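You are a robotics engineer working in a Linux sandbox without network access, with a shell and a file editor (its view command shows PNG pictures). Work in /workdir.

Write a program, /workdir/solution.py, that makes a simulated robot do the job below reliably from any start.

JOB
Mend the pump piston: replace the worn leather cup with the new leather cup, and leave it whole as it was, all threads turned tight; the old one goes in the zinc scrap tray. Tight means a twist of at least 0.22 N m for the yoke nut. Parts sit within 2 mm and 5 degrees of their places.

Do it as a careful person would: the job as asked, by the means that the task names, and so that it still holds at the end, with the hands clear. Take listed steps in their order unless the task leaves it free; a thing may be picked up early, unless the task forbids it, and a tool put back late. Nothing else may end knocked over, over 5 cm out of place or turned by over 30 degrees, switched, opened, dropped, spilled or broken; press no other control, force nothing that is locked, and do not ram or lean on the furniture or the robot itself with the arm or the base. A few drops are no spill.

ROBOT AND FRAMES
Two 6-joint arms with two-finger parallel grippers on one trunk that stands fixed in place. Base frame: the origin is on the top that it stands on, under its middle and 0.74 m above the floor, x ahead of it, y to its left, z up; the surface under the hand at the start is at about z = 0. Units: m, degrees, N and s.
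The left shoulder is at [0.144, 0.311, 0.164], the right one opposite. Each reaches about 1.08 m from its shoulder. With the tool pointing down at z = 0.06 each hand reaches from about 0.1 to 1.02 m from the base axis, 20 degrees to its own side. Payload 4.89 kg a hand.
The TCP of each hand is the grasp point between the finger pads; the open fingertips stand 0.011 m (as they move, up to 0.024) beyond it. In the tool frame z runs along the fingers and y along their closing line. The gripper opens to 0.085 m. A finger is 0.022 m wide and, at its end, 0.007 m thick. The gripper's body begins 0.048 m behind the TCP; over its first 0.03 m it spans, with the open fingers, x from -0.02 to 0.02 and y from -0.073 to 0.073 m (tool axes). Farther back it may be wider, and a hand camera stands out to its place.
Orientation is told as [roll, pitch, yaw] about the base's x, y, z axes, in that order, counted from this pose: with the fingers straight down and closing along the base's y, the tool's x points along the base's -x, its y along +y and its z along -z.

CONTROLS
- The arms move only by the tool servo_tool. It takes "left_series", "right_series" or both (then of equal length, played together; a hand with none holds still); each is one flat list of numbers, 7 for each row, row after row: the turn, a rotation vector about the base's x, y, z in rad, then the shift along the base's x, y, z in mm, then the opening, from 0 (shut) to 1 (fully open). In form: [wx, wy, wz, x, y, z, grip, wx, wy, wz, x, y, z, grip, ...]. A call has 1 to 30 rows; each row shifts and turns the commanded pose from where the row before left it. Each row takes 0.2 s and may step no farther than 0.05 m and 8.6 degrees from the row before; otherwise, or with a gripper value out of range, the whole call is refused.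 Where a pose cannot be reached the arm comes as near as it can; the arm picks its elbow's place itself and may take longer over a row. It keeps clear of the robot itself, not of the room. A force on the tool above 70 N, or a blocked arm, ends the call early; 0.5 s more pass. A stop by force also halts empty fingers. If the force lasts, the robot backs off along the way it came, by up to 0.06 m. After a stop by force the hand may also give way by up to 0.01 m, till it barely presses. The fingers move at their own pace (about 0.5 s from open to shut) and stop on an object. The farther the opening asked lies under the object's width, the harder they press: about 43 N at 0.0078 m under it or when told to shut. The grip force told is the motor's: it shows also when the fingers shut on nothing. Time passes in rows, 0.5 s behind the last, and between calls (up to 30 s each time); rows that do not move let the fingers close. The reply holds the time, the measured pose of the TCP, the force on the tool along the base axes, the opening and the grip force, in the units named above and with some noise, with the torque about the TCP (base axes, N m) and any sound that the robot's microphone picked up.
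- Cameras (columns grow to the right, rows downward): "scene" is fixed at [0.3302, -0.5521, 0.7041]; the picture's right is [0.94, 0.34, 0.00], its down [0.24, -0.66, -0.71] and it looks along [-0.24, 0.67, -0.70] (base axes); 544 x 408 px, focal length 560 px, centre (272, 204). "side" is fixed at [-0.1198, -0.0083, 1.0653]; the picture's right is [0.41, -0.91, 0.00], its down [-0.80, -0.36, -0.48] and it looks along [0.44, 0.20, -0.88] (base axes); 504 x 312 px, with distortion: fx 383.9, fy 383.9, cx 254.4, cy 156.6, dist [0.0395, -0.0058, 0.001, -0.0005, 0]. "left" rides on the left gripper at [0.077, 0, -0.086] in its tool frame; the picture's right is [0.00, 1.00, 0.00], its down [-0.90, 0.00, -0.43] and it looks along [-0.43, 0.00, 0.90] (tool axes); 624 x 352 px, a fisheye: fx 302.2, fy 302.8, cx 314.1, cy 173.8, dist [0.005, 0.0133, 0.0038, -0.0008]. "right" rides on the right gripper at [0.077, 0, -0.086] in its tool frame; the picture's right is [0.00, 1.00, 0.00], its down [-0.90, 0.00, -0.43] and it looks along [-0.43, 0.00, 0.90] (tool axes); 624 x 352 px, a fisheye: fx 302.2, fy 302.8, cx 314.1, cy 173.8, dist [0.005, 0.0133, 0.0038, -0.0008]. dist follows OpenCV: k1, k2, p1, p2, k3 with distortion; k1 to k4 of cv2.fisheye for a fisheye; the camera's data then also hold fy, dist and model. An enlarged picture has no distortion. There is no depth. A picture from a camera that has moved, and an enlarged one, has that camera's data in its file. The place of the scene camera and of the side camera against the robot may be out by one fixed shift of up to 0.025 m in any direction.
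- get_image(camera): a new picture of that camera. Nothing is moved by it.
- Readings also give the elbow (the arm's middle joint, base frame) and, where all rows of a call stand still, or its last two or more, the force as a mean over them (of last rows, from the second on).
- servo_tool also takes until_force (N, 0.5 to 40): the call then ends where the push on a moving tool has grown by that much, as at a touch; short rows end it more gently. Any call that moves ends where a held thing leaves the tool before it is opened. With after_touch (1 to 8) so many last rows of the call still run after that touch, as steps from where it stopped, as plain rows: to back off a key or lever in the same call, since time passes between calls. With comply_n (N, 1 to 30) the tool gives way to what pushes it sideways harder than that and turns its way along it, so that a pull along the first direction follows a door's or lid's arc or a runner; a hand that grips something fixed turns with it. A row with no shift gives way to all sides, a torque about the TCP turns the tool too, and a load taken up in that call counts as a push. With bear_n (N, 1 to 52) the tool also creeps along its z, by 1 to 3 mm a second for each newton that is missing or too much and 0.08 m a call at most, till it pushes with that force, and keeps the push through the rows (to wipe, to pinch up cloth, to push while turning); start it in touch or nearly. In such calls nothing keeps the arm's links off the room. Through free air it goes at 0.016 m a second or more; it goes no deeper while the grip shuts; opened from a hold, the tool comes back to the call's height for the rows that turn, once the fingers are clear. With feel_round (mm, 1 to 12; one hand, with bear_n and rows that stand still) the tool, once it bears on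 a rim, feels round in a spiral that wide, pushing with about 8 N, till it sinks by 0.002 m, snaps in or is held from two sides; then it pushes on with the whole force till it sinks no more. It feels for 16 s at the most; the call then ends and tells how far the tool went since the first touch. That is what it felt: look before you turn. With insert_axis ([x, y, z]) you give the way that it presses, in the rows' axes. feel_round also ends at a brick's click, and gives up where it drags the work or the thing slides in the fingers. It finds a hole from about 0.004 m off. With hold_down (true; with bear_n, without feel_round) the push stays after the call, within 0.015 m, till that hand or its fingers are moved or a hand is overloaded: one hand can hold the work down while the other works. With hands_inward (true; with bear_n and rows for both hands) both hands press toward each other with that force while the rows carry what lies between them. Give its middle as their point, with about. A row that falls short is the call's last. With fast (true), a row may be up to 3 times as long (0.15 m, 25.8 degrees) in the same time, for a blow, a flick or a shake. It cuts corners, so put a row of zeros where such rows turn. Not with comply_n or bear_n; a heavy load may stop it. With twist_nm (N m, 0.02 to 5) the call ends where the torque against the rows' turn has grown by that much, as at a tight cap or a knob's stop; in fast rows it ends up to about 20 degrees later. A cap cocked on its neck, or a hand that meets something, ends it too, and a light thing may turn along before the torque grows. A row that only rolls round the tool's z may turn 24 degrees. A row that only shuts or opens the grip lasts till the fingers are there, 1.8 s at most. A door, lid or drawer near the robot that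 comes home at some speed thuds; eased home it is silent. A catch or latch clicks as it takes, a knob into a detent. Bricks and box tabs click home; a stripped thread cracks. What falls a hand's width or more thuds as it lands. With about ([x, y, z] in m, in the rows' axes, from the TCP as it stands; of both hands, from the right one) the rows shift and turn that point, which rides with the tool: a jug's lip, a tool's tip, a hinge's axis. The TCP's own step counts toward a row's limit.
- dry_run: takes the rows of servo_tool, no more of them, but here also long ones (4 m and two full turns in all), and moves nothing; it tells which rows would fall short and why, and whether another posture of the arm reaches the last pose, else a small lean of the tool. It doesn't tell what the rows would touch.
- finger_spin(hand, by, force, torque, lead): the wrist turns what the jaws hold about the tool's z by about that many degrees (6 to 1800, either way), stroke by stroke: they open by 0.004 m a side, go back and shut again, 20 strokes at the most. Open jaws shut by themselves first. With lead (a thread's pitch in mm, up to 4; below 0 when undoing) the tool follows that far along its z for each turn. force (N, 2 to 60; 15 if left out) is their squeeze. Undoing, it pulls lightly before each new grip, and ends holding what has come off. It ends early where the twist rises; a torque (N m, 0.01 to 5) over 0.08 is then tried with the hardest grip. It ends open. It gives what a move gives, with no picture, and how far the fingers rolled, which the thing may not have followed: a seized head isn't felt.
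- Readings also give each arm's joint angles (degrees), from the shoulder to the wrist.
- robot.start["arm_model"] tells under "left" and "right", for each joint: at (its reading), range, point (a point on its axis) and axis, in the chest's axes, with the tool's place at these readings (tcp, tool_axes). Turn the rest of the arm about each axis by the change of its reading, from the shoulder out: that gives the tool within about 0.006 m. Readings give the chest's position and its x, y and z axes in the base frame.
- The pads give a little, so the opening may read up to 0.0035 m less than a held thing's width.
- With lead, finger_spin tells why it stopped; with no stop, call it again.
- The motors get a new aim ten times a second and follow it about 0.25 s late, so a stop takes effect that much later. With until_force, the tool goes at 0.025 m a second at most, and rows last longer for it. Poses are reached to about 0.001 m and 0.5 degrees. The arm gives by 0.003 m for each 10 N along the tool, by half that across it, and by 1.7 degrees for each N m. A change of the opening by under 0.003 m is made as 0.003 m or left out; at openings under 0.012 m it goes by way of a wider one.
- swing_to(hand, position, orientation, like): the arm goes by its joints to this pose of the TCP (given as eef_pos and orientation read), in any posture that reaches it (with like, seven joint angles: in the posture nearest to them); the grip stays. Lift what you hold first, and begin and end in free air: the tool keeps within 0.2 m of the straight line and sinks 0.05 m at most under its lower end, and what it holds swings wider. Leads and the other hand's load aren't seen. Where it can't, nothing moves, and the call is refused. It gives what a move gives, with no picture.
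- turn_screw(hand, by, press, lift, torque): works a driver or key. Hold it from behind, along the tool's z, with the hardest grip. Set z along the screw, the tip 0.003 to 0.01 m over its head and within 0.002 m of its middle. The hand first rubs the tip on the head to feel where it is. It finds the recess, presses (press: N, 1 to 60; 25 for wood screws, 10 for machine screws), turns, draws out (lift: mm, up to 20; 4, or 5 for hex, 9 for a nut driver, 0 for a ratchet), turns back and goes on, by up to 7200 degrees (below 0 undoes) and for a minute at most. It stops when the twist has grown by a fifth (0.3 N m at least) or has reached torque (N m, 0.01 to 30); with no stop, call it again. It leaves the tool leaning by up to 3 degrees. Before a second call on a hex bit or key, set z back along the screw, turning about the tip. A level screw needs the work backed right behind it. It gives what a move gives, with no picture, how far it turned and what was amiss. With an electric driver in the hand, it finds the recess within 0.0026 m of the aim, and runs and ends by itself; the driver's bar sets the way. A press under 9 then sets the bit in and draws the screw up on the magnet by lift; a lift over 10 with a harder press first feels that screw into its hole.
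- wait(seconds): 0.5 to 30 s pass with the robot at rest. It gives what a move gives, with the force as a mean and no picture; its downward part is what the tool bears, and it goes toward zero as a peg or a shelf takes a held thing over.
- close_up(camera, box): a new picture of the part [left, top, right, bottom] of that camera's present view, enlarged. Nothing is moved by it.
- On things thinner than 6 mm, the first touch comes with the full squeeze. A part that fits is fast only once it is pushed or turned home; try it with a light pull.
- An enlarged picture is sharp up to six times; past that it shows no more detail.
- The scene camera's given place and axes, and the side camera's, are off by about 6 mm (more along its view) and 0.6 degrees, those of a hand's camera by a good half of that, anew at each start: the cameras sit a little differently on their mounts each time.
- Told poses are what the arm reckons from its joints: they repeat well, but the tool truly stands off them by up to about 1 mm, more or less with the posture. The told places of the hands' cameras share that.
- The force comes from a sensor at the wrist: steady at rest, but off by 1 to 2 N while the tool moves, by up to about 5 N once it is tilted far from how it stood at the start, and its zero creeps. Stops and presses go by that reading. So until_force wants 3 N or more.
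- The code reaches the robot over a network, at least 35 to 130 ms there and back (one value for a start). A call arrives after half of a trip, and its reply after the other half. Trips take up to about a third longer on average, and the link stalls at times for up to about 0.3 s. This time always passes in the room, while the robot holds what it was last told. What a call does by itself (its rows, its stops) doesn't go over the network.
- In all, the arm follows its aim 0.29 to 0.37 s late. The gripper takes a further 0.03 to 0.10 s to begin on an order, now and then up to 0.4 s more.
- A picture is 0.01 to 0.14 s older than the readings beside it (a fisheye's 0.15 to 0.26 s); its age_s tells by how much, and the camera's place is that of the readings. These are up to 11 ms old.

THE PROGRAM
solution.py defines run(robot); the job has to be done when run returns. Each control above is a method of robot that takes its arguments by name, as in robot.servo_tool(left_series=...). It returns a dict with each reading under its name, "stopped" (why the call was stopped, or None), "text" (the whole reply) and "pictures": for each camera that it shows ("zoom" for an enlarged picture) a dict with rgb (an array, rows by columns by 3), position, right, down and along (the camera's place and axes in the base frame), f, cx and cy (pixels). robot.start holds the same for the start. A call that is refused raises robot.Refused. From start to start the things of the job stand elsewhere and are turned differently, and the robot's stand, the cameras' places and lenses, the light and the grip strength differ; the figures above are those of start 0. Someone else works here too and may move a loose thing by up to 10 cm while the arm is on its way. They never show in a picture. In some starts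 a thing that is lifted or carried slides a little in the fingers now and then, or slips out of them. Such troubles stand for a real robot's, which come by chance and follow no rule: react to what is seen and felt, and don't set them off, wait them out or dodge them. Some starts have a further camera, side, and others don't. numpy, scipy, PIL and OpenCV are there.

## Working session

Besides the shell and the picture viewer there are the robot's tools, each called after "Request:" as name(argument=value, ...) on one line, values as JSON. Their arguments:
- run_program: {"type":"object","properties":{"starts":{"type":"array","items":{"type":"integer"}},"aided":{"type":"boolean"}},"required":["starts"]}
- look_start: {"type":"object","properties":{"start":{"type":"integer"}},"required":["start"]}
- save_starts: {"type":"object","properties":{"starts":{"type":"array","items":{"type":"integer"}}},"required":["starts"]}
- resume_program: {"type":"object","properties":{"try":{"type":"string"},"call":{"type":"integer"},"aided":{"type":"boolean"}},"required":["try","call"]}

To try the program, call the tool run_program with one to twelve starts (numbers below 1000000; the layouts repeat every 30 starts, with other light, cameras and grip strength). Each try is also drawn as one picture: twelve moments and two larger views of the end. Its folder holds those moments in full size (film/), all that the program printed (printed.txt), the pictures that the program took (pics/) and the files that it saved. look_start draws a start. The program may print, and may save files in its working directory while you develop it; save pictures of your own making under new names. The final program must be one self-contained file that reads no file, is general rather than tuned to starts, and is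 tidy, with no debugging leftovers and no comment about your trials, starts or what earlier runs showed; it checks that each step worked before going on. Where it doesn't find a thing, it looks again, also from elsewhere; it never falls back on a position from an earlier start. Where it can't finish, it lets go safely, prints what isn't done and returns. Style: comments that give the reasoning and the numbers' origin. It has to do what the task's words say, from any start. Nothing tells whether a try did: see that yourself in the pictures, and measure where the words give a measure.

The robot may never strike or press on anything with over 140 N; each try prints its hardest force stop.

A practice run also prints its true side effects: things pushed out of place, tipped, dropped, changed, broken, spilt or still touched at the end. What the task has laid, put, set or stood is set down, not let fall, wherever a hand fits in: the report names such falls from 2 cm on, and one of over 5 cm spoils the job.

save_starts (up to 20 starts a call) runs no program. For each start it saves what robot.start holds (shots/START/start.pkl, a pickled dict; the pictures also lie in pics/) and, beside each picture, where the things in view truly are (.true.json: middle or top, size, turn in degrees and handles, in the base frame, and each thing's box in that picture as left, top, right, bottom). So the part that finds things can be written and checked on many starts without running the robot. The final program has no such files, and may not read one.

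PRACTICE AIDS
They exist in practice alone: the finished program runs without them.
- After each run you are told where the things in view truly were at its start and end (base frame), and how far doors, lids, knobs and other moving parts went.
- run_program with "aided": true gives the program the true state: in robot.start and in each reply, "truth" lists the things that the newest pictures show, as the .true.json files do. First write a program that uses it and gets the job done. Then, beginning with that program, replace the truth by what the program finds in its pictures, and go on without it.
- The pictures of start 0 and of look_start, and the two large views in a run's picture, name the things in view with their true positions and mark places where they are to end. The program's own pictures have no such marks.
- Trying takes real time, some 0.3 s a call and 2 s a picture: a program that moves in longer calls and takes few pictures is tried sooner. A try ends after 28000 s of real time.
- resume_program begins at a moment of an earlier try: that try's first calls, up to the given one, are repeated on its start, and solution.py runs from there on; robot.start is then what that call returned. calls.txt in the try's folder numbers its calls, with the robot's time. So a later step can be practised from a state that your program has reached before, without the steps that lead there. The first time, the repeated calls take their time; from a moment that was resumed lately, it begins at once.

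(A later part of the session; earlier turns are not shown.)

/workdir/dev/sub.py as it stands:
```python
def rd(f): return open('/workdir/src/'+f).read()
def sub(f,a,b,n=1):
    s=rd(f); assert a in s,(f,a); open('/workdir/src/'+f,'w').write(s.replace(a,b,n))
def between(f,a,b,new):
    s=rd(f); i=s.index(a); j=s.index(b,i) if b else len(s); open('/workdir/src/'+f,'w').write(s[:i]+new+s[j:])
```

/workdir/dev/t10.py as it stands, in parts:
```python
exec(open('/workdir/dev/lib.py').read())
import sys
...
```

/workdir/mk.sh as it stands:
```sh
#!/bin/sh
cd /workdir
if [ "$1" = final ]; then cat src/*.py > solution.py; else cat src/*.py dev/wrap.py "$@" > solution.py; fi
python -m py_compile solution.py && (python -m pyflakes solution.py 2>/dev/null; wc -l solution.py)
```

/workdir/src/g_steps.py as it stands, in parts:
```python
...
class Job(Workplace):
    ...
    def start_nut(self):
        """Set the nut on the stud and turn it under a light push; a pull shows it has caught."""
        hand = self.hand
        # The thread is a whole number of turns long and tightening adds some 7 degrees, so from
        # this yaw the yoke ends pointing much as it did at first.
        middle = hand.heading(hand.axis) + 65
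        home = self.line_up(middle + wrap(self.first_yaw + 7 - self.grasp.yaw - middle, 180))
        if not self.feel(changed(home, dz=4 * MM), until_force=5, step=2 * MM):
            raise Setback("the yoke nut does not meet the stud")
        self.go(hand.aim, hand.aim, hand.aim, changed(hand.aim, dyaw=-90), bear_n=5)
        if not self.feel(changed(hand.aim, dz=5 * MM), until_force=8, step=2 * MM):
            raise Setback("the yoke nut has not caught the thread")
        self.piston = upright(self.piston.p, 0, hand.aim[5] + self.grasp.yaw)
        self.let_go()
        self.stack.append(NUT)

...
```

Request:
run_program(starts=[12,8,30,7,18,44,36,49], aided=true)

```text
start 12: the program ran to its end; ended at 609 s after 308 calls; force stops 0; side effects: none; picture: runs/025_start12/film.png
truly, at the start (base frame, m): new leather cup middle [0.068, 0.13, 0.009], turned 60.0 degrees; spreader ring middle [0.2, 0.0, 0.076], turned -90.0 degrees; yoke nut middle [0.2, 0.0, 0.11], turned -90.0 degrees; worn leather cup middle [0.2, 0.0, 0.067], turned -90.0 degrees; scrap top [0.2, -0.25, 0.004], turned -90.0 degrees; leaflet middle [0.419, -0.019, 0.133], turned -97.0 degrees; tool box lid middle [0.519, 0.45, 0.167], turned to -0.0 degrees (shut 0.0, open 105.0); oil can middle [0.42, -0.36, 0.093], turned -75.0 degrees; tool box middle [0.52, 0.45, 0.062], turned -92.0 degrees
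truly, at the end (base frame, m): new leather cup middle [0.201, 0.0, 0.067], turned 65.0 degrees; spreader ring middle [0.2, -0.001, 0.076], turned -91.0 degrees; yoke nut middle [0.2, 0.0, 0.11], turned -98.0 degrees; worn leather cup middle [0.2, -0.25, 0.013], turned -145.0 degrees; scrap top [0.2, -0.25, 0.004], turned -90.0 degrees; leaflet middle [0.419, -0.019, 0.133], turned -97.0 degrees
truly, parts that move: tool box lid turns from 0 (shut) to 105 (open) degrees: -0 at the start, -0 to -0 on the way, -0 at the end
[190 t=353.0] Setback: the yoke nut has left the fingers.
[306 t=605.9] Done: new cup fitted, ring and nut back on and tight, worn cup in the tray.
cpu 118 robot 608.9

start 8: the program ran to its end; ended at 557 s after 280 calls; force stops 0; side effects: none; picture: runs/025_start8/film.png
truly, at the start (base frame, m): new leather cup middle [0.243, 0.08, 0.009], turned 77.0 degrees; spreader ring middle [0.2, -0.05, 0.076], turned -90.0 degrees; yoke nut middle [0.2, -0.05, 0.11], turned -90.0 degrees; worn leather cup middle [0.2, -0.05, 0.067], turned -90.0 degrees; scrap top [0.2, -0.3, 0.004], turned -90.0 degrees; leaflet middle [0.414, -0.051, 0.133], turned -90.0 degrees; oil can middle [0.42, -0.41, 0.093], turned -75.0 degrees; wooden mallet middle [0.59, -0.5, 0.03], turned -86.0 degrees; wood varnish tin middle [0.36, -0.62, 0.059], turned -90.0 degrees; tool box lid middle [0.519, 0.4, 0.167], turned to -0.0 degrees (shut 0.0, open 105.0)
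truly, at the end (base frame, m): new leather cup middle [0.201, -0.05, 0.067], turned 77.0 degrees; spreader ring middle [0.2, -0.05, 0.076], turned -89.0 degrees; yoke nut middle [0.2, -0.05, 0.11], turned -100.0 degrees; worn leather cup middle [0.2, -0.301, 0.013], turned -141.0 degrees; scrap top [0.2, -0.3, 0.004], turned -90.0 degrees; leaflet middle [0.414, -0.051, 0.133], turned -90.0 degrees
truly, parts that move: tool box lid turns from 0 (shut) to 105 (open) degrees: -0 at the start, -0 to -0 on the way, -0 at the end
[278 t=553.8] Done: new cup fitted, ring and nut back on and tight, worn cup in the tray.
cpu 93 robot 557.0

start 30: the program ran to its end; ended at 508 s after 263 calls; force stops 0; side effects: none; picture: runs/025_start30/film.png
truly, at the start (base frame, m): new leather cup middle [0.08, 0.118, 0.009], turned 179.0 degrees; spreader ring middle [0.2, 0.15, 0.076], turned -90.0 degrees; yoke nut middle [0.2, 0.15, 0.11], turned -90.0 degrees; worn leather cup middle [0.2, 0.15, 0.067], turned -90.0 degrees; scrap top [0.2, -0.1, 0.004], turned -90.0 degrees; tool box lid middle [0.519, 0.6, 0.167], turned to -0.0 degrees (shut 0.0, open 105.0); leaflet middle [0.41, 0.151, 0.133], turned -90.0 degrees; pipe wrench middle [0.33, 0.62, 0.015], turned -84.0 degrees; tool box middle [0.52, 0.6, 0.062], turned -92.0 degrees; oil can middle [0.42, -0.21, 0.093], turned -75.0 degrees
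truly, at the end (base frame, m): new leather cup middle [0.201, 0.15, 0.067], turned 122.0 degrees; spreader ring middle [0.2, 0.15, 0.076], turned -149.0 degrees; yoke nut middle [0.2, 0.15, 0.11], turned 90.0 degrees; worn leather cup middle [0.201, -0.101, 0.013], turned -90.0 degrees; scrap top [0.2, -0.1, 0.004], turned -90.0 degrees; leaflet middle [0.41, 0.151, 0.133], turned -90.0 degrees; zinc scrap tray middle [0.2, -0.1, 0.011], turned -90.0 degrees
truly, parts that move: tool box lid turns from 0 (shut) to 105 (open) degrees: -0 at the start, -0 to -0 on the way, -0 at the end
[261 t=505.4] Done: new cup fitted, ring and nut back on and tight, worn cup in the tray.
cpu 92 robot 508.2

start 7: the program ran to its end; ended at 535 s after 284 calls; force stops 0; side effects: none; picture: runs/025_start7/film.png
truly, at the start (base frame, m): new leather cup middle [0.197, 0.35, 0.009], turned -146.0 degrees; spreader ring middle [0.2, 0.1, 0.076], turned -90.0 degrees; yoke nut middle [0.2, 0.1, 0.11], turned -90.0 degrees; worn leather cup middle [0.2, 0.1, 0.067], turned -90.0 degrees; scrap top [0.2, -0.15, 0.004], turned -90.0 degrees; tool box lid middle [0.519, 0.55, 0.167], turned to -0.0 degrees (shut 0.0, open 105.0); leaflet middle [0.487, 0.086, 0.133], turned -82.0 degrees; tool box middle [0.52, 0.55, 0.062], turned -92.0 degrees; pipe wrench middle [0.33, 0.57, 0.015], turned -84.0 degrees; oil can middle [0.42, -0.26, 0.093], turned -75.0 degrees
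truly, at the end (base frame, m): new leather cup middle [0.201, 0.1, 0.067], turned -145.0 degrees; spreader ring middle [0.2, 0.1, 0.076], turned -120.0 degrees; yoke nut middle [0.2, 0.1, 0.11], turned 82.0 degrees; worn leather cup middle [0.2, -0.151, 0.013], turned -91.0 degrees; scrap top [0.2, -0.15, 0.004], turned -90.0 degrees; leaflet middle [0.487, 0.086, 0.133], turned -82.0 degrees; zinc scrap tray middle [0.2, -0.15, 0.011], turned -90.0 degrees
truly, parts that move: tool box lid turns from 0 (shut) to 105 (open) degrees: -0 at the start, -0 to -0 on the way, -0 at the end
[282 t=531.8] Done: new cup fitted, ring and nut back on and tight, worn cup in the tray.
cpu 91 robot 534.9

start 18: the program ran to its end; ended at 528 s after 273 calls; force stops 0; side effects: none; picture: runs/025_start18/film.png
truly, at the start (base frame, m): new leather cup middle [0.093, 0.05, 0.009], turned 86.0 degrees; spreader ring middle [0.2, -0.05, 0.076], turned -90.0 degrees; yoke nut middle [0.2, -0.05, 0.11], turned -90.0 degrees; worn leather cup middle [0.2, -0.05, 0.067], turned -90.0 degrees; scrap top [0.2, -0.3, 0.004], turned -90.0 degrees; leaflet middle [0.452, -0.054, 0.133], turned -106.0 degrees; oil can middle [0.42, -0.41, 0.093], turned -75.0 degrees; wood varnish tin middle [0.36, -0.62, 0.059], turned -90.0 degrees; wooden mallet middle [0.59, -0.5, 0.03], turned -86.0 degrees
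truly, at the end (base frame, m): new leather cup middle [0.2, -0.05, 0.067], turned 85.0 degrees; spreader ring middle [0.2, -0.05, 0.076], turned -90.0 degrees; yoke nut middle [0.2, -0.05, 0.11], turned -89.0 degrees; worn leather cup middle [0.2, -0.298, 0.013], turned -93.0 degrees; scrap top [0.2, -0.3, 0.004], turned -90.0 degrees; leaflet middle [0.452, -0.054, 0.133], turned -106.0 degrees
truly, parts that move: tool box lid turns from 0 (shut) to 105 (open) degrees: -0 at the start, -0 to -0 on the way, -0 at the end
[271 t=525.1] Done: new cup fitted, ring and nut back on and tight, worn cup in the tray.
cpu 91 robot 528.3

start 44: the program ran to its end; ended at 558 s after 290 calls; force stops 0; side effects: none; picture: runs/025_start44/film.png
truly, at the start (base frame, m): new leather cup middle [0.147, 0.228, 0.009], turned -57.0 degrees; spreader ring middle [0.3, 0.15, 0.076], turned -90.0 degrees; yoke nut middle [0.3, 0.15, 0.11], turned -90.0 degrees; worn leather cup middle [0.3, 0.15, 0.067], turned -90.0 degrees; scrap top [0.3, -0.1, 0.004], turned -90.0 degrees; tool box lid middle [0.619, 0.6, 0.167], turned to -0.0 degrees (shut 0.0, open 105.0); tool box middle [0.62, 0.6, 0.062], turned -92.0 degrees; leaflet middle [0.609, 0.152, 0.133], turned -95.0 degrees; pipe wrench middle [0.43, 0.62, 0.015], turned -84.0 degrees; oil can middle [0.52, -0.21, 0.093], turned -75.0 degrees; zinc scrap tray middle [0.3, -0.1, 0.011], turned -90.0 degrees
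truly, at the end (base frame, m): new leather cup middle [0.3, 0.149, 0.067], turned -58.0 degrees; spreader ring middle [0.3, 0.15, 0.076], turned 150.0 degrees; yoke nut middle [0.3, 0.15, 0.11], turned -89.0 degrees; worn leather cup middle [0.3, -0.102, 0.013], turned -91.0 degrees; scrap top [0.3, -0.1, 0.004], turned -90.0 degrees; zinc scrap tray middle [0.3, -0.1, 0.011], turned -90.0 degrees; leaflet middle [0.609, 0.152, 0.133], turned -95.0 degrees
truly, parts that move: tool box lid turns from 0 (shut) to 105 (open) degrees: -0 at the start, -0 to -0 on the way, -0 at the end
[288 t=554.7] Done: new cup fitted, ring and nut back on and tight, worn cup in the tray.
cpu 110 robot 557.9

start 36: the program ran to its end; ended at 502 s after 261 calls; force stops 0; side effects: none; picture: runs/025_start36/film.png
truly, at the start (base frame, m): new leather cup middle [0.206, 0.169, 0.009], turned -110.0 degrees; spreader ring middle [0.3, 0.0, 0.076], turned -90.0 degrees; yoke nut middle [0.3, 0.0, 0.11], turned -90.0 degrees; worn leather cup middle [0.3, 0.0, 0.067], turned -90.0 degrees; scrap top [0.3, -0.25, 0.004], turned -90.0 degrees; tool box lid middle [0.619, 0.45, 0.167], turned to -0.0 degrees (shut 0.0, open 105.0); leaflet middle [0.613, -0.013, 0.133], turned -91.0 degrees; oil can middle [0.52, -0.36, 0.093], turned -75.0 degrees; zinc scrap tray middle [0.3, -0.25, 0.011], turned -90.0 degrees; tool box middle [0.62, 0.45, 0.062], turned -92.0 degrees; pipe wrench middle [0.43, 0.47, 0.015], turned -84.0 degrees
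truly, at the end (base frame, m): new leather cup middle [0.3, 0.0, 0.067], turned -109.0 degrees; spreader ring middle [0.3, 0.0, 0.076], turned 156.0 degrees; yoke nut middle [0.3, 0.0, 0.11], turned 90.0 degrees; worn leather cup middle [0.3, -0.251, 0.013], turned -92.0 degrees; scrap top [0.3, -0.25, 0.004], turned -90.0 degrees; leaflet middle [0.613, -0.013, 0.133], turned -91.0 degrees
truly, parts that move: tool box lid turns from 0 (shut) to 105 (open) degrees: -0 at the start, -0 to -0 on the way, -0 at the end
[259 t=499.2] Done: new cup fitted, ring and nut back on and tight, worn cup in the tray.
cpu 87 robot 502.1

start 49: the program ran to its end; ended at 560 s after 265 calls; force stops 0; side effects: none; picture: runs/025_start49/film.png
truly, at the start (base frame, m): new leather cup middle [0.313, 0.125, 0.009], turned 177.0 degrees; spreader ring middle [0.25, -0.05, 0.076], turned -90.0 degrees; yoke nut middle [0.25, -0.05, 0.11], turned -90.0 degrees; worn leather cup middle [0.25, -0.05, 0.067], turned -90.0 degrees; scrap top [0.25, -0.3, 0.004], turned -90.0 degrees; oil can middle [0.47, -0.41, 0.093], turned -75.0 degrees; leaflet middle [0.494, -0.077, 0.133], turned -86.0 degrees; wooden mallet middle [0.64, -0.5, 0.03], turned -86.0 degrees; tool box lid middle [0.569, 0.4, 0.167], turned to -0.0 degrees (shut 0.0, open 105.0); wood varnish tin middle [0.41, -0.62, 0.059], turned -90.0 degrees
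truly, at the end (base frame, m): new leather cup middle [0.25, -0.05, 0.067], turned 177.0 degrees; spreader ring middle [0.251, -0.05, 0.076], turned -150.0 degrees; yoke nut middle [0.25, -0.05, 0.11], turned -86.0 degrees; worn leather cup middle [0.251, -0.299, 0.013], turned -89.0 degrees; scrap top [0.25, -0.3, 0.004], turned -90.0 degrees; leaflet middle [0.494, -0.077, 0.133], turned -86.0 degrees
truly, parts that move: tool box lid turns from 0 (shut) to 105 (open) degrees: -0 at the start, -0 to -0 on the way, -0 at the end
[263 t=557.0] Done: new cup fitted, ring and nut back on and tight, worn cup in the tray.
cpu 90 robot 560.3
```

```bash
cd /workdir && for r in runs/025_*; do echo == $r $(grep "TRUE yoke" $r/log.txt | tail -6 | awk '{print $7}' | tr '\n' ' '); grep "twist_nm.*STOP\|finge" $r/log.txt | sed 's/ \[[^]]*\] g[0-9]*//; s/-> \[[^]]*\]//; s/F \[[^]]*\]//' | cut -c1-260; done
```

```text
== runs/025_start12 -90.0 -110.0 -88.0 -177.0 -85.0 -98.0
PRINT Setback: the yoke nut has left the fingers.
294 finge l t=561.4 1 {'by': 60, 'force': 60, 'torque': 0.5, 'lead': 1.5}  [0.1, 0.2, -0.7]  T -0.01 54.0 0.1 fingers rolled: 8.0 strokes: 2 stopped: the twist at the wrist rose to the torque asked for
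296 finge l t=576.2 1 {'by': 60, 'force': 60, 'torque': 0.5, 'lead': 1.5}  [0.0, 0.2, -17.7]  T -0.01 54.0 0.0 fingers rolled: 16.0 strokes: 2 stopped: the twist at the wrist rose to the torque asked for
== runs/025_start18 -95.0 -83.0 -173.0 -82.0 -86.0 -89.0
259 finge l t=481.2 1 {'by': 60, 'force': 60, 'torque': 0.5, 'lead': 1.5}  [-0.1, 0.1, -5.4]  T 0.01 54.1 0.1 fingers rolled: 0.0 strokes: 2 stopped: the twist at the wrist rose to the torque asked for
261 finge l t=495.4 1 {'by': 60, 'force': 60, 'torque': 0.5, 'lead': 1.5}  [-0.1, 0.1, -8.6]  T -0.01 54.1 0.1 fingers rolled: 0.0 strokes: 2 stopped: the twist at the wrist rose to the torque asked for
== runs/025_start30 37.0 97.0 5.0 106.0 92.0 90.0
249 finge r t=461.3 1 {'by': 60, 'force': 60, 'torque': 0.5, 'lead': 1.5}  [0.1, 0.2, -7.7]  T 0.02 54.0 0.1 fingers rolled: 9.0 strokes: 2 stopped: the twist at the wrist rose to the torque asked for
251 finge r t=475.6 1 {'by': 60, 'force': 60, 'torque': 0.5, 'lead': 1.5}  [0.1, 0.2, -11.0]  T 0.01 54.0 0.1 fingers rolled: 0.0 strokes: 2 stopped: the twist at the wrist rose to the torque asked for
== runs/025_start36 60.0 60.0 97.0 7.0 102.0 90.0
247 finge r t=457.6 1 {'by': 60, 'force': 60, 'torque': 0.5, 'lead': 1.5}  [0.0, 0.2, -9.6]  T -0.01 54.0 0.0 fingers rolled: 13.0 strokes: 2 stopped: the twist at the wrist rose to the torque asked for
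249 finge r t=471.7 1 {'by': 60, 'force': 60, 'torque': 0.5, 'lead': 1.5}  [0.0, 0.2, -10.7]  T -0.02 54.0 0.0 fingers rolled: 0.0 strokes: 2 stopped: the twist at the wrist rose to the torque asked for
== runs/025_start44 64.0 65.0 -83.0 -176.0 -75.0 -89.0
270 finge r t=483.5 1 {'by': 60, 'force': 60, 'torque': 0.5, 'lead': 1.5}  [0.2, 0.2, -8.6]  T 0.0 54.1 0.0 fingers rolled: 8.0 strokes: 2 stopped: the twist at the wrist rose to the torque asked for
272 finge r t=498.3 1 {'by': 60, 'force': 60, 'torque': 0.5, 'lead': 1.5}  [0.1, 0.2, -10.3]  T 0.01 54.1 0.1 fingers rolled: 0.0 strokes: 2 stopped: the twist at the wrist rose to the torque asked for
== runs/025_start49 -61.0 -61.0 -82.0 -173.0 -71.0 -86.0
249 finge l t=488.5 1 {'by': 60, 'force': 60, 'torque': 0.5, 'lead': 1.5}  [0.0, 0.0, -7.4]  T 0.01 53.9 0.0 fingers rolled: 7.0 strokes: 2 stopped: the twist at the wrist rose to the torque asked for
251 finge l t=497.2 1 {'by': 60, 'force': 60, 'torque': 0.5, 'lead': 1.5}  [-0.1, 0.0, -67.2]  T 0.0 53.7 0.0 fingers rolled: 60.0 strokes: 1
253 finge l t=525.1 1 {'by': 60, 'force': 60, 'torque': 0.5, 'lead': 1.5}  [0.0, 0.0, -130.6]  T -0.01 53.7 0.2 fingers rolled: 56.0 strokes: 4 stopped: the twist at the wrist rose to the torque asked for
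== runs/025_start7 -61.0 -61.0 97.0 14.0 102.0 82.0
270 finge r t=489.1 1 {'by': 60, 'force': 60, 'torque': 0.5, 'lead': 1.5}  [0.0, 0.3, -17.8]  T -0.02 54.0 0.0 fingers rolled: 17.0 strokes: 2 stopped: the twist at the wrist rose to the torque asked for
272 finge r t=503.8 1 {'by': 60, 'force': 60, 'torque': 0.5, 'lead': 1.5}  [0.0, 0.3, -18.7]  T -0.01 54.0 0.1 fingers rolled: 0.0 strokes: 2 stopped: the twist at the wrist rose to the torque asked for
== runs/025_start8 154.0 -83.0 -169.0 -83.0 -98.0 -100.0
266 finge l t=509.3 1 {'by': 60, 'force': 60, 'torque': 0.5, 'lead': 1.5}  [0.0, 0.2, -20.3]  T 0.01 53.8 0.1 fingers rolled: 8.0 strokes: 2 stopped: the twist at the wrist rose to the torque asked for
268 finge l t=524.2 1 {'by': 60, 'force': 60, 'torque': 0.5, 'lead': 1.5}  [0.0, 0.2, -22.0]  T -0.01 53.8 0.0 fingers rolled: 0.0 strokes: 2 stopped: the twist at the wrist rose to the torque asked for
```

```bash
cd /workdir; for r in 025_start12 025_start49 025_start18 025_start8; do echo == $r; n=$(grep -n "finge" runs/$r/log.txt | grep -v PRINT | head -1 | cut -d: -f1); sed -n "$((n-8)),$((n+14))p" runs/$r/log.txt | grep -v "## on_p\|close_up" | sed 's/ \[[^]]*\] g\([0-9]*\)/ g\1/' | cut -c1-250; done
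```

```text
== 025_start12
289 servo l t=542.8 8 g47 {'fast': True} -> [200.5, 0.9, 117.1] [0.0, 0.1, 35.2] F [0.3, -0.7, -0.5] T -0.01 47.3 0.1
290 servo l t=544.0 1 g24  -> [200.7, 0.7, 117.3] [-0.1, 0.1, 35.1] F [2.0, -3.2, -0.5] T -0.01 35.6 36.6
291 servo l t=545.5 23 g24 {'fast': False, 'twist_nm': 0.15} -> [200.6, 0.5, 117.2] [0.0, 0.1, 12.4] F [0.5, 0.4, -0.8] T -0.28 35.6 36.8 stopped in row 5 (left hand): the torque grew by the amount asked; the commanded pose is now the measured one
292 servo l t=546.6 1 g49  -> [200.6, 0.5, 117.2] [0.0, 0.1, 13.0] F [0.1, -0.2, -0.7] T -0.02 49.3 0.0
      TRUE yoke nut [0.2, 0.0, 0.11] -85.0 0 [0.09, 0.13]
    best_fit 0.86 [200.3, 0.6, 89.8] [-0.3, 0.5, -174.6] tilt 1 n18
294 finge l t=561.4 1 g0 {'by': 60, 'force': 60, 'torque': 0.5, 'lead': 1.5} -> [200.5, 0.4, 117.2] [0.1, 0.2, -0.7] F [0.3, -0.2, -0.5] T -0.01 54.0 0.1 fingers rolled: 8.0 strokes: 2 stopped: the twist at the wrist rose to the torque asked for
      TRUE yoke nut [0.2, 0.0, 0.11] -98.0 0 [0.09, 0.13]
    best_fit 0.87 [200.5, 0.6, 89.7] [-0.2, 0.4, 172.6] tilt 0 n18
296 finge l t=576.2 1 g0 {'by': 60, 'force': 60, 'torque': 0.5, 'lead': 1.5} -> [200.7, 0.3, 117.2] [0.0, 0.2, -17.7] F [0.4, -0.4, -1.0] T -0.01 54.0 0.0 fingers rolled: 16.0 strokes: 2 stopped: the twist at the wrist rose to the torque asked for
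    best_fit 0.82 [200.5, 0.5, 89.5] [0.3, 0.1, 171.9] tilt 0 n18
298 servo l t=578.4 3 g54  -> [200.6, 0.5, 164.6] [-0.1, 0.2, -17.7] F [0.3, -0.7, -1.0] T -0.02 54.0 0.1
#### STEP g after call 298
## check_tray
## find scrap tray
299 dry left every row is in reach
300 servo l t=582.2 15 g85  -> [300.0, 50.1, 379.8] [-0.2, 20.0, 0.0] F [-0.8, -0.9, -2.8] T -0.06 85.1 0.0
== 025_start49
244 servo l t=469.4 8 g47 {'fast': True} -> [249.5, -49.6, 117.6] [0.1, 0.0, 36.4] F [0.3, -0.5, -0.7] T 0.0 47.3 0.2
245 servo l t=470.6 1 g24  -> [249.5, -49.7, 117.8] [0.1, 0.0, 36.4] F [-0.6, 0.4, 0.4] T 0.0 36.1 32.2
246 servo l t=472.3 23 g24 {'fast': False, 'twist_nm': 0.15} -> [249.6, -49.8, 117.7] [0.1, 0.0, 9.9] F [1.1, -2.1, -1.1] T -0.04 35.6 31.9 stopped in row 6 (left hand): the torque grew by the amount asked; the commanded pose is now the measured one
247 servo l t=473.5 1 g49  -> [249.6, -49.8, 117.7] [0.1, 0.0, 10.1] F [0.0, -0.2, -1.4] T -0.01 49.3 0.1
      TRUE yoke nut [0.25, -0.05, 0.11] -71.0 0 [0.09, 0.13]
    best_fit 0.90 [249.5, -49.9, 89.7] [0.1, 0.4, -161.8] tilt 0 n18
249 finge l t=488.5 1 g0 {'by': 60, 'force': 60, 'torque': 0.5, 'lead': 1.5} -> [249.8, -49.8, 117.7] [0.0, 0.0, -7.4] F [0.4, 0.0, -1.2] T 0.01 53.9 0.0 fingers rolled: 7.0 strokes: 2 stopped: the twist at the wrist rose to the torque asked for
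      TRUE yoke nut [0.25, -0.05, 0.11] -86.0 0 [0.09, 0.13]
    best_fit 0.85 [249.6, -49.9, 89.4] [0.0, 0.3, -176.4] tilt 0 n18
251 finge l t=497.2 1 g0 {'by': 60, 'force': 60, 'torque': 0.5, 'lead': 1.5} -> [249.5, -50.2, 117.6] [-0.1, 0.0, -67.2] F [0.3, -0.4, -0.7] T 0.0 53.7 0.0 fingers rolled: 60.0 strokes: 1
    best_fit 0.81 [249.3, -50.2, 89.0] [0.2, 0.0, -177.2] tilt 0 n18
253 finge l t=525.1 1 g0 {'by': 60, 'force': 60, 'torque': 0.5, 'lead': 1.5} -> [249.7, -49.1, 117.8] [0.0, 0.0, -130.6] F [0.0, -0.4, -1.2] T -0.01 53.7 0.2 fingers rolled: 56.0 strokes: 4 stopped: the twist at the wrist rose to the torque asked for
    best_fit 0.81 [248.7, -50.1, 89.0] [0.5, 0.1, -176.6] tilt 1 n18
255 servo l t=527.3 3 g54  -> [249.8, -49.1, 165.4] [0.0, 0.0, -130.6] F [0.1, -0.1, -1.3] T -0.01 53.7 0.0
#### STEP g after call 255
== 025_start18
254 servo l t=462.4 8 g47 {'fast': True} -> [199.9, -50.9, 117.5] [-0.2, 0.0, 31.6] F [-0.1, 0.5, -0.5] T 0.0 47.3 0.0
255 servo l t=463.5 1 g24  -> [199.5, -50.3, 117.4] [0.0, 0.0, 31.7] F [-0.6, 1.2, -0.2] T 0.0 36.0 42.3
256 servo l t=465.0 23 g24 {'fast': False, 'twist_nm': 0.15} -> [199.4, -50.2, 117.4] [0.2, 0.1, 9.8] F [-0.6, 1.5, 0.6] T -0.39 36.0 42.9 stopped in row 5 (left hand): the torque grew by the amount asked; the commanded pose is now the measured one
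257 servo l t=466.1 1 g49  -> [199.5, -50.2, 117.4] [0.2, 0.1, 10.9] F [-0.8, 0.8, 0.1] T -0.01 49.3 0.0
      TRUE yoke nut [0.2, -0.05, 0.11] -82.0 0 [0.09, 0.13]
    best_fit 0.86 [200.2, -50.0, 89.6] [-0.4, 0.1, -171.7] tilt 0 n18
259 finge l t=481.2 1 g0 {'by': 60, 'force': 60, 'torque': 0.5, 'lead': 1.5} -> [200.0, -50.1, 117.4] [-0.1, 0.1, -5.4] F [-0.9, 0.7, -0.5] T 0.01 54.1 0.1 fingers rolled: 0.0 strokes: 2 stopped: the twist at the wrist rose to the torque asked for
      TRUE yoke nut [0.2, -0.05, 0.11] -86.0 0 [0.09, 0.13]
    best_fit 0.86 [200.2, -50.1, 89.5] [0.2, -0.0, -176.7] tilt 0 n18
261 finge l t=495.4 1 g0 {'by': 60, 'force': 60, 'torque': 0.5, 'lead': 1.5} -> [200.4, -50.2, 117.2] [-0.1, 0.1, -8.6] F [-0.3, 0.8, -1.1] T -0.01 54.1 0.1 fingers rolled: 0.0 strokes: 2 stopped: the twist at the wrist rose to the torque asked for
      TRUE yoke nut [0.2, -0.05, 0.11] -89.0 0 [0.09, 0.13]
    best_fit 0.86 [200.4, -50.3, 89.4] [0.2, -0.0, -179.6] tilt 0 n18
263 servo l t=497.5 3 g54  -> [200.1, -50.2, 165.3] [-0.1, 0.1, -8.6] F [-1.4, 0.8, -0.7] T -0.01 54.1 0.0
#### STEP g after call 263
## check_tray
## find scrap tray
264 dry left every row is in reach
== 025_start8
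261 servo l t=490.0 8 g47 {'fast': True} -> [199.9, -50.1, 117.1] [-0.1, 0.1, 31.6] F [0.4, 0.1, 0.0] T -0.01 47.2 0.0
262 servo l t=491.1 1 g24  -> [199.9, -50.1, 117.4] [-0.2, 0.1, 31.7] F [0.8, -0.9, 0.3] T -0.01 35.9 40.0
263 servo l t=492.9 23 g24 {'fast': False, 'twist_nm': 0.15} -> [200.0, -50.0, 117.2] [-0.1, 0.1, -2.4] F [1.8, 0.2, 1.7] T -0.01 35.5 40.2 stopped in row 7 (left hand): the torque grew by the amount asked; the commanded pose is now the measured one
264 servo l t=494.2 1 g48  -> [200.0, -50.0, 117.2] [-0.1, 0.2, -1.3] F [0.2, 0.3, 0.6] T 0.01 48.8 0.0
      TRUE yoke nut [0.2, -0.05, 0.11] -83.0 0 [0.09, 0.13]
    best_fit 0.85 [200.2, -50.1, 89.4] [0.3, 0.3, -173.3] tilt 0 n18
266 finge l t=509.3 1 g0 {'by': 60, 'force': 60, 'torque': 0.5, 'lead': 1.5} -> [200.2, -50.2, 117.1] [0.0, 0.2, -20.3] F [0.2, 0.3, 0.6] T 0.01 53.8 0.1 fingers rolled: 8.0 strokes: 2 stopped: the twist at the wrist rose to the torque asked for
      TRUE yoke nut [0.2, -0.05, 0.11] -98.0 0 [0.09, 0.13]
    best_fit 0.85 [200.2, -50.2, 89.1] [0.2, 0.1, 171.5] tilt 0 n18
268 finge l t=524.2 1 g0 {'by': 60, 'force': 60, 'torque': 0.5, 'lead': 1.5} -> [200.4, -50.2, 117.3] [0.0, 0.2, -22.0] F [0.0, 0.6, 0.7] T -0.01 53.8 0.0 fingers rolled: 0.0 strokes: 2 stopped: the twist at the wrist rose to the torque asked for
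      TRUE yoke nut [0.2, -0.05, 0.11] -100.0 0 [0.09, 0.13]
    best_fit 0.85 [200.3, -50.1, 89.2] [0.2, 0.1, 169.5] tilt 0 n18
270 servo l t=526.4 3 g54  -> [200.3, -50.0, 165.5] [0.0, 0.2, -22.0] F [0.4, 0.2, -0.3] T 0.0 53.8 0.0
#### STEP g after call 270
## check_tray
## find scrap tray
271 dry left every row is in reach
```

```bash
cd /workdir && cat > /tmp/e.py <<'EOF'
import sys; sys.path.insert(0,'/workdir/dev')
from sub import *
sub('g_steps.py','adds some 7 degrees','adds some 10 degrees')
sub('g_steps.py','self.first_yaw + 7','self.first_yaw + 10')
EOF
python /tmp/e.py; rm -rf src_v3; cp -r src src_v3; ./mk.sh final
```

```text
1509 solution.py
```

Request:
run_program(starts=[61,62,63,64])

```text
start 61: the program ran to its end; ended at 603 s after 285 calls; force stops 0; side effects: none; picture: runs/026_start61/film.png
truly, at the start (base frame, m): new leather cup middle [0.194, 0.188, 0.009], turned 179.0 degrees; spreader ring middle [0.2, 0.05, 0.076], turned -90.0 degrees; yoke nut middle [0.2, 0.05, 0.11], turned -90.0 degrees; worn leather cup middle [0.2, 0.05, 0.067], turned -90.0 degrees; scrap top [0.2, -0.2, 0.004], turned -90.0 degrees; tool box lid middle [0.519, 0.5, 0.167], turned to -0.0 degrees (shut 0.0, open 105.0); oil can middle [0.42, -0.31, 0.093], turned -75.0 degrees; leaflet middle [0.406, 0.045, 0.133], turned -86.0 degrees; tool box middle [0.52, 0.5, 0.062], turned -92.0 degrees; wooden mallet middle [0.59, -0.4, 0.03], turned -86.0 degrees
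truly, at the end (base frame, m): new leather cup middle [0.199, 0.05, 0.067], turned -179.0 degrees; spreader ring middle [0.2, 0.05, 0.076], turned -145.0 degrees; yoke nut middle [0.2, 0.05, 0.11], turned 87.0 degrees; worn leather cup middle [0.2, -0.202, 0.013], turned -90.0 degrees; scrap top [0.2, -0.2, 0.004], turned -90.0 degrees; leaflet middle [0.406, 0.045, 0.133], turned -86.0 degrees
truly, parts that move: tool box lid turns from 0 (shut) to 105 (open) degrees: -0 at the start, -0 to -0 on the way, -0 at the end
Setback: the yoke nut has left the fingers.
Done: new cup fitted, ring and nut back on and tight, worn cup in the tray.

start 62: the program ran to its end; ended at 370 s after 209 calls; force stops 0; side effects: none; picture: runs/026_start62/film.png
truly, at the start (base frame, m): new leather cup middle [0.289, 0.011, 0.009], turned 71.0 degrees; spreader ring middle [0.2, 0.1, 0.076], turned -90.0 degrees; yoke nut middle [0.2, 0.1, 0.11], turned -90.0 degrees; worn leather cup middle [0.2, 0.1, 0.067], turned -90.0 degrees; scrap top [0.2, -0.15, 0.004], turned -90.0 degrees; tool box lid middle [0.519, 0.55, 0.167], turned to -0.0 degrees (shut 0.0, open 105.0); leaflet middle [0.511, 0.079, 0.133], turned -96.0 degrees; tool box middle [0.52, 0.55, 0.062], turned -92.0 degrees; oil can middle [0.42, -0.26, 0.093], turned -75.0 degrees; pipe wrench middle [0.33, 0.57, 0.015], turned -84.0 degrees; wooden mallet middle [0.59, -0.35, 0.03], turned -86.0 degrees
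truly, at the end (base frame, m): new leather cup middle [0.199, 0.1, 0.067], turned 71.0 degrees; spreader ring middle [0.2, 0.1, 0.076], turned -94.0 degrees; yoke nut middle [0.2, 0.1, 0.118], turned 9.0 degrees; worn leather cup middle [0.199, -0.149, 0.013], turned -88.0 degrees; scrap top [0.2, -0.15, 0.004], turned -90.0 degrees; leaflet middle [0.511, 0.079, 0.133], turned -96.0 degrees; zinc scrap tray middle [0.2, -0.15, 0.011], turned -90.0 degrees
truly, parts that move: tool box lid turns from 0 (shut) to 105 (open) degrees: -0 at the start, -0 to -0 on the way, -0 at the end
Setback: the yoke nut has not caught the thread.
Setback: the hand was stopped on its way.
Setback: the hand was stopped on its way.
Setback: the hand was stopped on its way.
Setback: the hand was stopped on its way.
Setback: the hand was stopped on its way.
Setback: the hand was stopped on its way.
Setback: the hand was stopped on its way.
Setback: the hand was stopped on its way.
Setback: the hand was stopped on its way.
Setback: the hand was stopped on its way.
Setback: the hand was stopped on its way.
Gave up: the hand was stopped on its way. Not done: screw the yoke nut tight; check that the worn cup is still in the tray.

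start 63: the program ran to its end; ended at 513 s after 284 calls; force stops 0; side effects: none; picture: runs/026_start63/film.png
truly, at the start (base frame, m): new leather cup middle [0.195, 0.298, 0.009], turned -34.0 degrees; spreader ring middle [0.2, 0.1, 0.076], turned -90.0 degrees; yoke nut middle [0.2, 0.1, 0.11], turned -90.0 degrees; worn leather cup middle [0.2, 0.1, 0.067], turned -90.0 degrees; scrap top [0.2, -0.15, 0.004], turned -90.0 degrees; tool box lid middle [0.519, 0.55, 0.167], turned to -0.0 degrees (shut 0.0, open 105.0); tool box middle [0.52, 0.55, 0.062], turned -92.0 degrees; pipe wrench middle [0.33, 0.57, 0.015], turned -84.0 degrees; leaflet middle [0.497, 0.104, 0.133], turned -84.0 degrees
truly, at the end (base frame, m): new leather cup middle [0.201, 0.1, 0.067], turned -32.0 degrees; spreader ring middle [0.201, 0.1, 0.076], turned -120.0 degrees; yoke nut middle [0.2, 0.1, 0.11], turned 96.0 degrees; worn leather cup middle [0.2, -0.152, 0.013], turned -91.0 degrees; scrap top [0.2, -0.15, 0.004], turned -90.0 degrees; leaflet middle [0.497, 0.104, 0.133], turned -84.0 degrees; zinc scrap tray middle [0.2, -0.15, 0.011], turned -90.0 degrees
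truly, parts that move: tool box lid turns from 0 (shut) to 105 (open) degrees: -0 at the start, -0 to -0 on the way, -0 at the end
Done: new cup fitted, ring and nut back on and tight, worn cup in the tray.

start 64: the program ran to its end; ended at 1215 s after 487 calls; force stops 0; side effects: none; picture: runs/026_start64/film.png
truly, at the start (base frame, m): new leather cup middle [0.244, 0.285, 0.009], turned 166.0 degrees; spreader ring middle [0.3, 0.1, 0.076], turned -90.0 degrees; yoke nut middle [0.3, 0.1, 0.11], turned -90.0 degrees; worn leather cup middle [0.3, 0.1, 0.067], turned -90.0 degrees; scrap top [0.3, -0.15, 0.004], turned -90.0 degrees; tool box lid middle [0.619, 0.55, 0.167], turned to -0.0 degrees (shut 0.0, open 105.0); leaflet middle [0.612, 0.1, 0.133], turned -80.0 degrees; oil can middle [0.52, -0.26, 0.093], turned -75.0 degrees; tool box middle [0.62, 0.55, 0.062], turned -92.0 degrees; zinc scrap tray middle [0.3, -0.15, 0.011], turned -90.0 degrees; pipe wrench middle [0.43, 0.57, 0.015], turned -84.0 degrees
truly, at the end (base frame, m): new leather cup middle [0.301, 0.1, 0.067], turned 166.0 degrees; spreader ring middle [0.3, 0.1, 0.076], turned 147.0 degrees; yoke nut middle [0.3, 0.1, 0.11], turned -76.0 degrees; worn leather cup middle [0.3, -0.152, 0.013], turned -91.0 degrees; scrap top [0.3, -0.15, 0.004], turned -90.0 degrees; zinc scrap tray middle [0.3, -0.15, 0.011], turned -90.0 degrees; leaflet middle [0.612, 0.1, 0.133], turned -80.0 degrees
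truly, parts that move: tool box lid turns from 0 (shut) to 105 (open) degrees: -0 at the start, -0 to -0 on the way, -0 at the end
Setback: the spreader ring has left the fingers.
Setback: the yoke nut has left the fingers.
Setback: the yoke nut is no longer where it was.
Setback: the yoke nut is no longer where it was.
Setback: the yoke nut is no longer where it was.
Setback: the yoke nut is no longer where it was.
Setback: the yoke nut has left the fingers.
Setback: the yoke nut has left the fingers.
Setback: the yoke nut is not tight on its seat.
Setback: the yoke nut is not tight on its seat.
Done: new cup fitted, ring and nut back on and tight, worn cup in the tray.
```

```bash
cd /workdir; tail -40 runs/026_start62/calls.txt | cut -c1-200; ./mk.sh
```

```text
170 304.3 s servo_tool
171 307.2 s servo_tool
172 307.3 s close_up
173 309.4 s servo_tool
174 310.7 s servo_tool
175 313.7 s servo_tool
176 314.8 s servo_tool
177 316.3 s servo_tool
178 316.5 s close_up
179 317.7 s dry_run
180 320.4 s servo_tool
181 320.5 s close_up
182 325.3 s servo_tool
183 325.4 s close_up
184 327.8 s servo_tool
185 329.1 s servo_tool
186 330.4 s servo_tool
187 332.7 s servo_tool
188 339.4 s servo_tool
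189 340.7 s servo_tool
190 340.8 s close_up
191 343.0 s servo_tool
192 344.8 s servo_tool
193 348.5 s servo_tool
194 349.8 s servo_tool
195 351.5 s servo_tool
196 352.9 s servo_tool
197 354.2 s servo_tool
198 355.6 s servo_tool
199 356.9 s servo_tool
200 358.2 s servo_tool
201 359.6 s servo_tool
202 361.2 s servo_tool
203 362.5 s servo_tool
204 363.9 s servo_tool
205 365.3 s servo_tool
206 366.7 s servo_tool
207 367.7 s servo_tool
208 368.8 s servo_tool
209 370.3 s servo_tool
1575 solution.py
```

Request:
run_program(starts=[62,64], aided=true)

```text
start 62: the program ran to its end; ended at 511 s after 262 calls; force stops 0; side effects: none; picture: runs/027_start62/film.png
truly, at the start (base frame, m): new leather cup middle [0.289, 0.011, 0.009], turned 71.0 degrees; spreader ring middle [0.2, 0.1, 0.076], turned -90.0 degrees; yoke nut middle [0.2, 0.1, 0.11], turned -90.0 degrees; worn leather cup middle [0.2, 0.1, 0.067], turned -90.0 degrees; scrap top [0.2, -0.15, 0.004], turned -90.0 degrees; tool box lid middle [0.519, 0.55, 0.167], turned to -0.0 degrees (shut 0.0, open 105.0); leaflet middle [0.511, 0.079, 0.133], turned -96.0 degrees; tool box middle [0.52, 0.55, 0.062], turned -92.0 degrees; oil can middle [0.42, -0.26, 0.093], turned -75.0 degrees; pipe wrench middle [0.33, 0.57, 0.015], turned -84.0 degrees; wooden mallet middle [0.59, -0.35, 0.03], turned -86.0 degrees
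truly, at the end (base frame, m): new leather cup middle [0.199, 0.1, 0.067], turned 71.0 degrees; spreader ring middle [0.2, 0.101, 0.076], turned -89.0 degrees; yoke nut middle [0.2, 0.1, 0.11], turned 98.0 degrees; worn leather cup middle [0.199, -0.149, 0.013], turned -89.0 degrees; scrap top [0.2, -0.15, 0.004], turned -90.0 degrees; leaflet middle [0.511, 0.079, 0.133], turned -96.0 degrees; zinc scrap tray middle [0.2, -0.15, 0.011], turned -90.0 degrees
truly, parts that move: tool box lid turns from 0 (shut) to 105 (open) degrees: -0 at the start, -0 to -0 on the way, -0 at the end
[260 t=507.8] Done: new cup fitted, ring and nut back on and tight, worn cup in the tray.
cpu 90 robot 511.0

start 64: the program ran to its end; ended at 516 s after 263 calls; force stops 0; side effects: none; picture: runs/027_start64/film.png
truly, at the start (base frame, m): new leather cup middle [0.244, 0.285, 0.009], turned 166.0 degrees; spreader ring middle [0.3, 0.1, 0.076], turned -90.0 degrees; yoke nut middle [0.3, 0.1, 0.11], turned -90.0 degrees; worn leather cup middle [0.3, 0.1, 0.067], turned -90.0 degrees; scrap top [0.3, -0.15, 0.004], turned -90.0 degrees; tool box lid middle [0.619, 0.55, 0.167], turned to -0.0 degrees (shut 0.0, open 105.0); leaflet middle [0.612, 0.1, 0.133], turned -80.0 degrees; oil can middle [0.52, -0.26, 0.093], turned -75.0 degrees; tool box middle [0.62, 0.55, 0.062], turned -92.0 degrees; zinc scrap tray middle [0.3, -0.15, 0.011], turned -90.0 degrees; pipe wrench middle [0.43, 0.57, 0.015], turned -84.0 degrees
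truly, at the end (base frame, m): new leather cup middle [0.301, 0.1, 0.067], turned 166.0 degrees; spreader ring middle [0.3, 0.1, 0.076], turned 150.0 degrees; yoke nut middle [0.3, 0.1, 0.11], turned -84.0 degrees; worn leather cup middle [0.3, -0.151, 0.013], turned -90.0 degrees; scrap top [0.3, -0.15, 0.004], turned -90.0 degrees; zinc scrap tray middle [0.3, -0.15, 0.011], turned -90.0 degrees; leaflet middle [0.612, 0.1, 0.133], turned -80.0 degrees
truly, parts that move: tool box lid turns from 0 (shut) to 105 (open) degrees: -0 at the start, -0 to -0 on the way, -0 at the end
[261 t=513.1] Done: new cup fitted, ring and nut back on and tight, worn cup in the tray.
cpu 87 robot 516.2
```

```bash
cd /workdir && ls runs/026_start62 runs/026_start62/pics | head -30; for r in runs/025_* runs/027_*; do echo == $r; n=$(grep -n "'bear_n': 5" $r/log.txt | tail -1 | cut -d: -f1); sed -n "$((n-1)),$((n+1))p" $r/log.txt | sed 's/ \[[^]]*\] g\([0-9]*\)/ g\1/' | cut -c1-190; done
```

```text
runs/026_start62:
calls.txt
film
film.png
pics
printed.txt
solution.py

runs/026_start62/pics:
000_left.json
000_left.png
000_right.json
000_right.png
000_scene.json
000_scene.png
000_side.json
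000_side.png
005_right.json
005_right.png
006_zoom.json
006_zoom.png
010_right.json
010_right.png
011_zoom.json
011_zoom.png
014_right.json
014_right.png
015_zoom.json
015_zoom.png
019_zoom.json
== runs/025_start12
234 servo l t=438.4 7 g24 {'until_force': 5} -> [200.8, 0.3, 125.0] [0.2, 0.4, 7.2] F [-0.2, -0.6, -0.4] T -0.02 36.1 36.7 stopped in row 6 (left hand): the force on the tool changed by as m
235 servo l t=442.1 15 g24 {'bear_n': 5} -> [200.3, -0.2, 124.6] [0.2, 0.2, -82.8] F [-1.1, -3.6, 2.2] T 0.03 36.1 36.7
236 servo l t=443.5 3 g24 {'until_force': 8} -> [200.3, -0.2, 124.6] [0.2, 0.2, -82.8] F [0.1, -0.6, 0.2] T 0.01 35.6 36.6 stopped in row 3 (left hand): the force on the tool changed by as m
== runs/025_start18
199 servo l t=354.9 6 g24 {'until_force': 5} -> [200.0, -50.0, 125.0] [-0.1, 0.4, 7.0] F [-1.5, -0.3, -0.5] T 0.0 36.0 42.9 stopped in row 5 (left hand): the force on the tool changed by as 
200 servo l t=358.6 15 g24 {'bear_n': 5} -> [199.9, -50.2, 124.6] [-0.1, 0.4, -83.2] F [0.0, 1.8, 3.0] T 0.05 36.0 42.8
201 servo l t=360.4 3 g24 {'until_force': 8} -> [199.9, -50.2, 124.6] [-0.1, 0.4, -83.1] F [-0.1, 1.2, -1.0] T -0.02 36.0 42.9 stopped in row 3 (left hand): the force on the tool changed by 
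== runs/025_start30
193 servo r t=346.0 6 g24 {'until_force': 5} -> [200.4, 150.0, 124.9] [0.1, 0.4, -173.5] F [-0.1, -0.4, 0.4] T 0.02 36.0 32.5 stopped in row 6 (right hand): the force on the tool changed by 
194 servo r t=349.7 15 g24 {'bear_n': 5} -> [200.2, 149.6, 124.5] [0.1, 0.4, 96.6] F [-2.7, -3.1, 4.5] T 0.05 36.0 33.4
195 servo r t=351.1 3 g24 {'until_force': 8} -> [200.2, 149.6, 124.5] [0.1, 0.4, 96.6] F [-1.2, -1.0, 0.0] T 0.0 36.0 33.0 stopped in row 3 (right hand): the force on the tool changed by as 
== runs/025_start36
191 servo r t=337.8 6 g24 {'until_force': 5} -> [300.2, -0.0, 125.3] [-0.1, -0.1, -173.3] F [-0.1, 0.3, 0.3] T 0.0 36.0 30.9 stopped in row 6 (right hand): the force on the tool changed by a
192 servo r t=341.5 15 g24 {'bear_n': 5} -> [300.5, 0.5, 124.9] [-0.1, -0.1, 97.0] F [-0.4, 0.2, 3.2] T 0.03 36.0 30.9
193 servo r t=343.1 3 g24 {'until_force': 8} -> [300.5, 0.5, 124.9] [-0.1, -0.1, 97.0] F [-0.4, -0.1, -0.3] T -0.03 36.0 31.1 stopped in row 3 (right hand): the force on the tool changed by 
== runs/025_start44
214 servo r t=362.4 7 g24 {'until_force': 5} -> [300.8, 150.4, 124.9] [0.5, -1.1, -173.0] F [-0.3, -0.3, 0.6] T 0.02 35.9 29.0 stopped in row 7 (right hand): the force on the tool changed by
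215 servo r t=366.1 15 g24 {'bear_n': 5} -> [300.5, 149.6, 124.6] [0.5, -1.0, 97.2] F [-5.4, -5.7, 4.3] T 0.05 35.9 28.6
216 servo r t=367.7 3 g24 {'until_force': 8} -> [300.4, 149.6, 124.6] [0.5, -0.9, 97.1] F [-2.8, -2.5, 1.6] T 0.04 35.9 28.9 stopped in row 3 (right hand): the force on the tool changed by a
== runs/025_start49
189 servo l t=359.4 6 g24 {'until_force': 5} -> [249.2, -49.6, 124.1] [-0.4, 0.4, 7.2] F [0.2, -0.4, 0.2] T 0.01 36.1 32.8 stopped in row 6 (left hand): the force on the tool changed by as m
190 servo l t=363.2 15 g24 {'bear_n': 5} -> [249.6, -49.5, 123.7] [-0.4, 0.7, -82.8] F [0.9, -0.4, 2.7] T 0.05 36.1 32.8
191 servo l t=364.9 3 g24 {'until_force': 8} -> [249.6, -49.5, 123.7] [-0.4, 0.7, -82.9] F [0.0, 0.0, -0.9] T 0.04 36.1 32.9 stopped in row 3 (left hand): the force on the tool changed by as
== runs/025_start7
214 servo r t=363.6 6 g24 {'until_force': 5} -> [200.9, 100.1, 124.4] [0.7, -0.8, -172.8] F [-0.8, -2.8, -3.7] T -0.02 35.7 36.6 stopped in row 6 (right hand): the force on the tool changed 
215 servo r t=367.4 15 g24 {'bear_n': 5} -> [200.6, 98.9, 124.1] [0.7, -0.4, 97.5] F [-4.1, -8.4, 1.5] T 0.04 35.7 36.8
216 servo r t=368.8 3 g24 {'until_force': 8} -> [200.6, 98.9, 124.1] [0.7, -0.4, 97.4] F [-0.6, -4.4, 0.2] T 0.04 35.7 36.7 stopped in row 3 (right hand): the force on the tool changed by as
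== runs/025_start8
206 servo l t=383.9 6 g24 {'until_force': 5} -> [200.1, -49.9, 124.8] [0.1, 0.4, 7.1] F [0.6, 1.4, -5.3] T -0.02 35.9 39.5 stopped in row 5 (left hand): the force on the tool changed by as m
207 servo l t=387.6 15 g24 {'bear_n': 5} -> [200.0, -49.9, 124.5] [0.2, 0.4, -82.8] F [1.1, 5.4, 3.5] T 0.06 35.9 39.7
208 servo l t=389.3 3 g24 {'until_force': 8} -> [200.0, -49.9, 124.5] [0.1, 0.4, -82.9] F [0.4, 1.2, 0.1] T 0.03 35.9 39.8 stopped in row 3 (left hand): the force on the tool changed by as m
== runs/027_start62
192 servo r t=345.5 7 g24 {'until_force': 5} -> [200.3, 99.8, 125.0] [0.5, -0.7, -170.9] F [-0.7, -0.5, -0.3] T 0.0 35.5 39.9 stopped in row 7 (right hand): the force on the tool changed by 
193 servo r t=349.2 15 g24 {'bear_n': 5} -> [200.3, 99.3, 124.6] [0.5, -0.8, 99.3] F [-6.0, -0.2, 2.5] T 0.03 35.5 39.5
194 servo r t=350.8 3 g24 {'until_force': 8} -> [200.2, 99.3, 124.6] [0.4, -0.8, 99.3] F [-1.1, 0.3, -0.7] T 0.02 35.5 40.0 stopped in row 3 (right hand): the force on the tool changed by as
== runs/027_start64
193 servo r t=347.6 7 g24 {'until_force': 5} -> [298.9, 100.0, 125.5] [0.5, -0.6, -170.0] F [0.3, 1.6, 1.3] T 0.01 35.9 28.8 stopped in row 7 (right hand): the force on the tool changed by a
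194 servo r t=351.3 15 g24 {'bear_n': 5} -> [299.9, 100.9, 124.9] [0.5, -1.1, 100.2] F [1.7, 6.3, 3.6] T 0.03 35.9 28.8
195 servo r t=352.7 3 g24 {'until_force': 8} -> [299.9, 100.9, 124.9] [0.5, -1.1, 100.2] F [1.8, 5.0, -0.3] T -0.01 35.9 28.5 stopped in row 3 (right hand): the force on the tool changed by 
```

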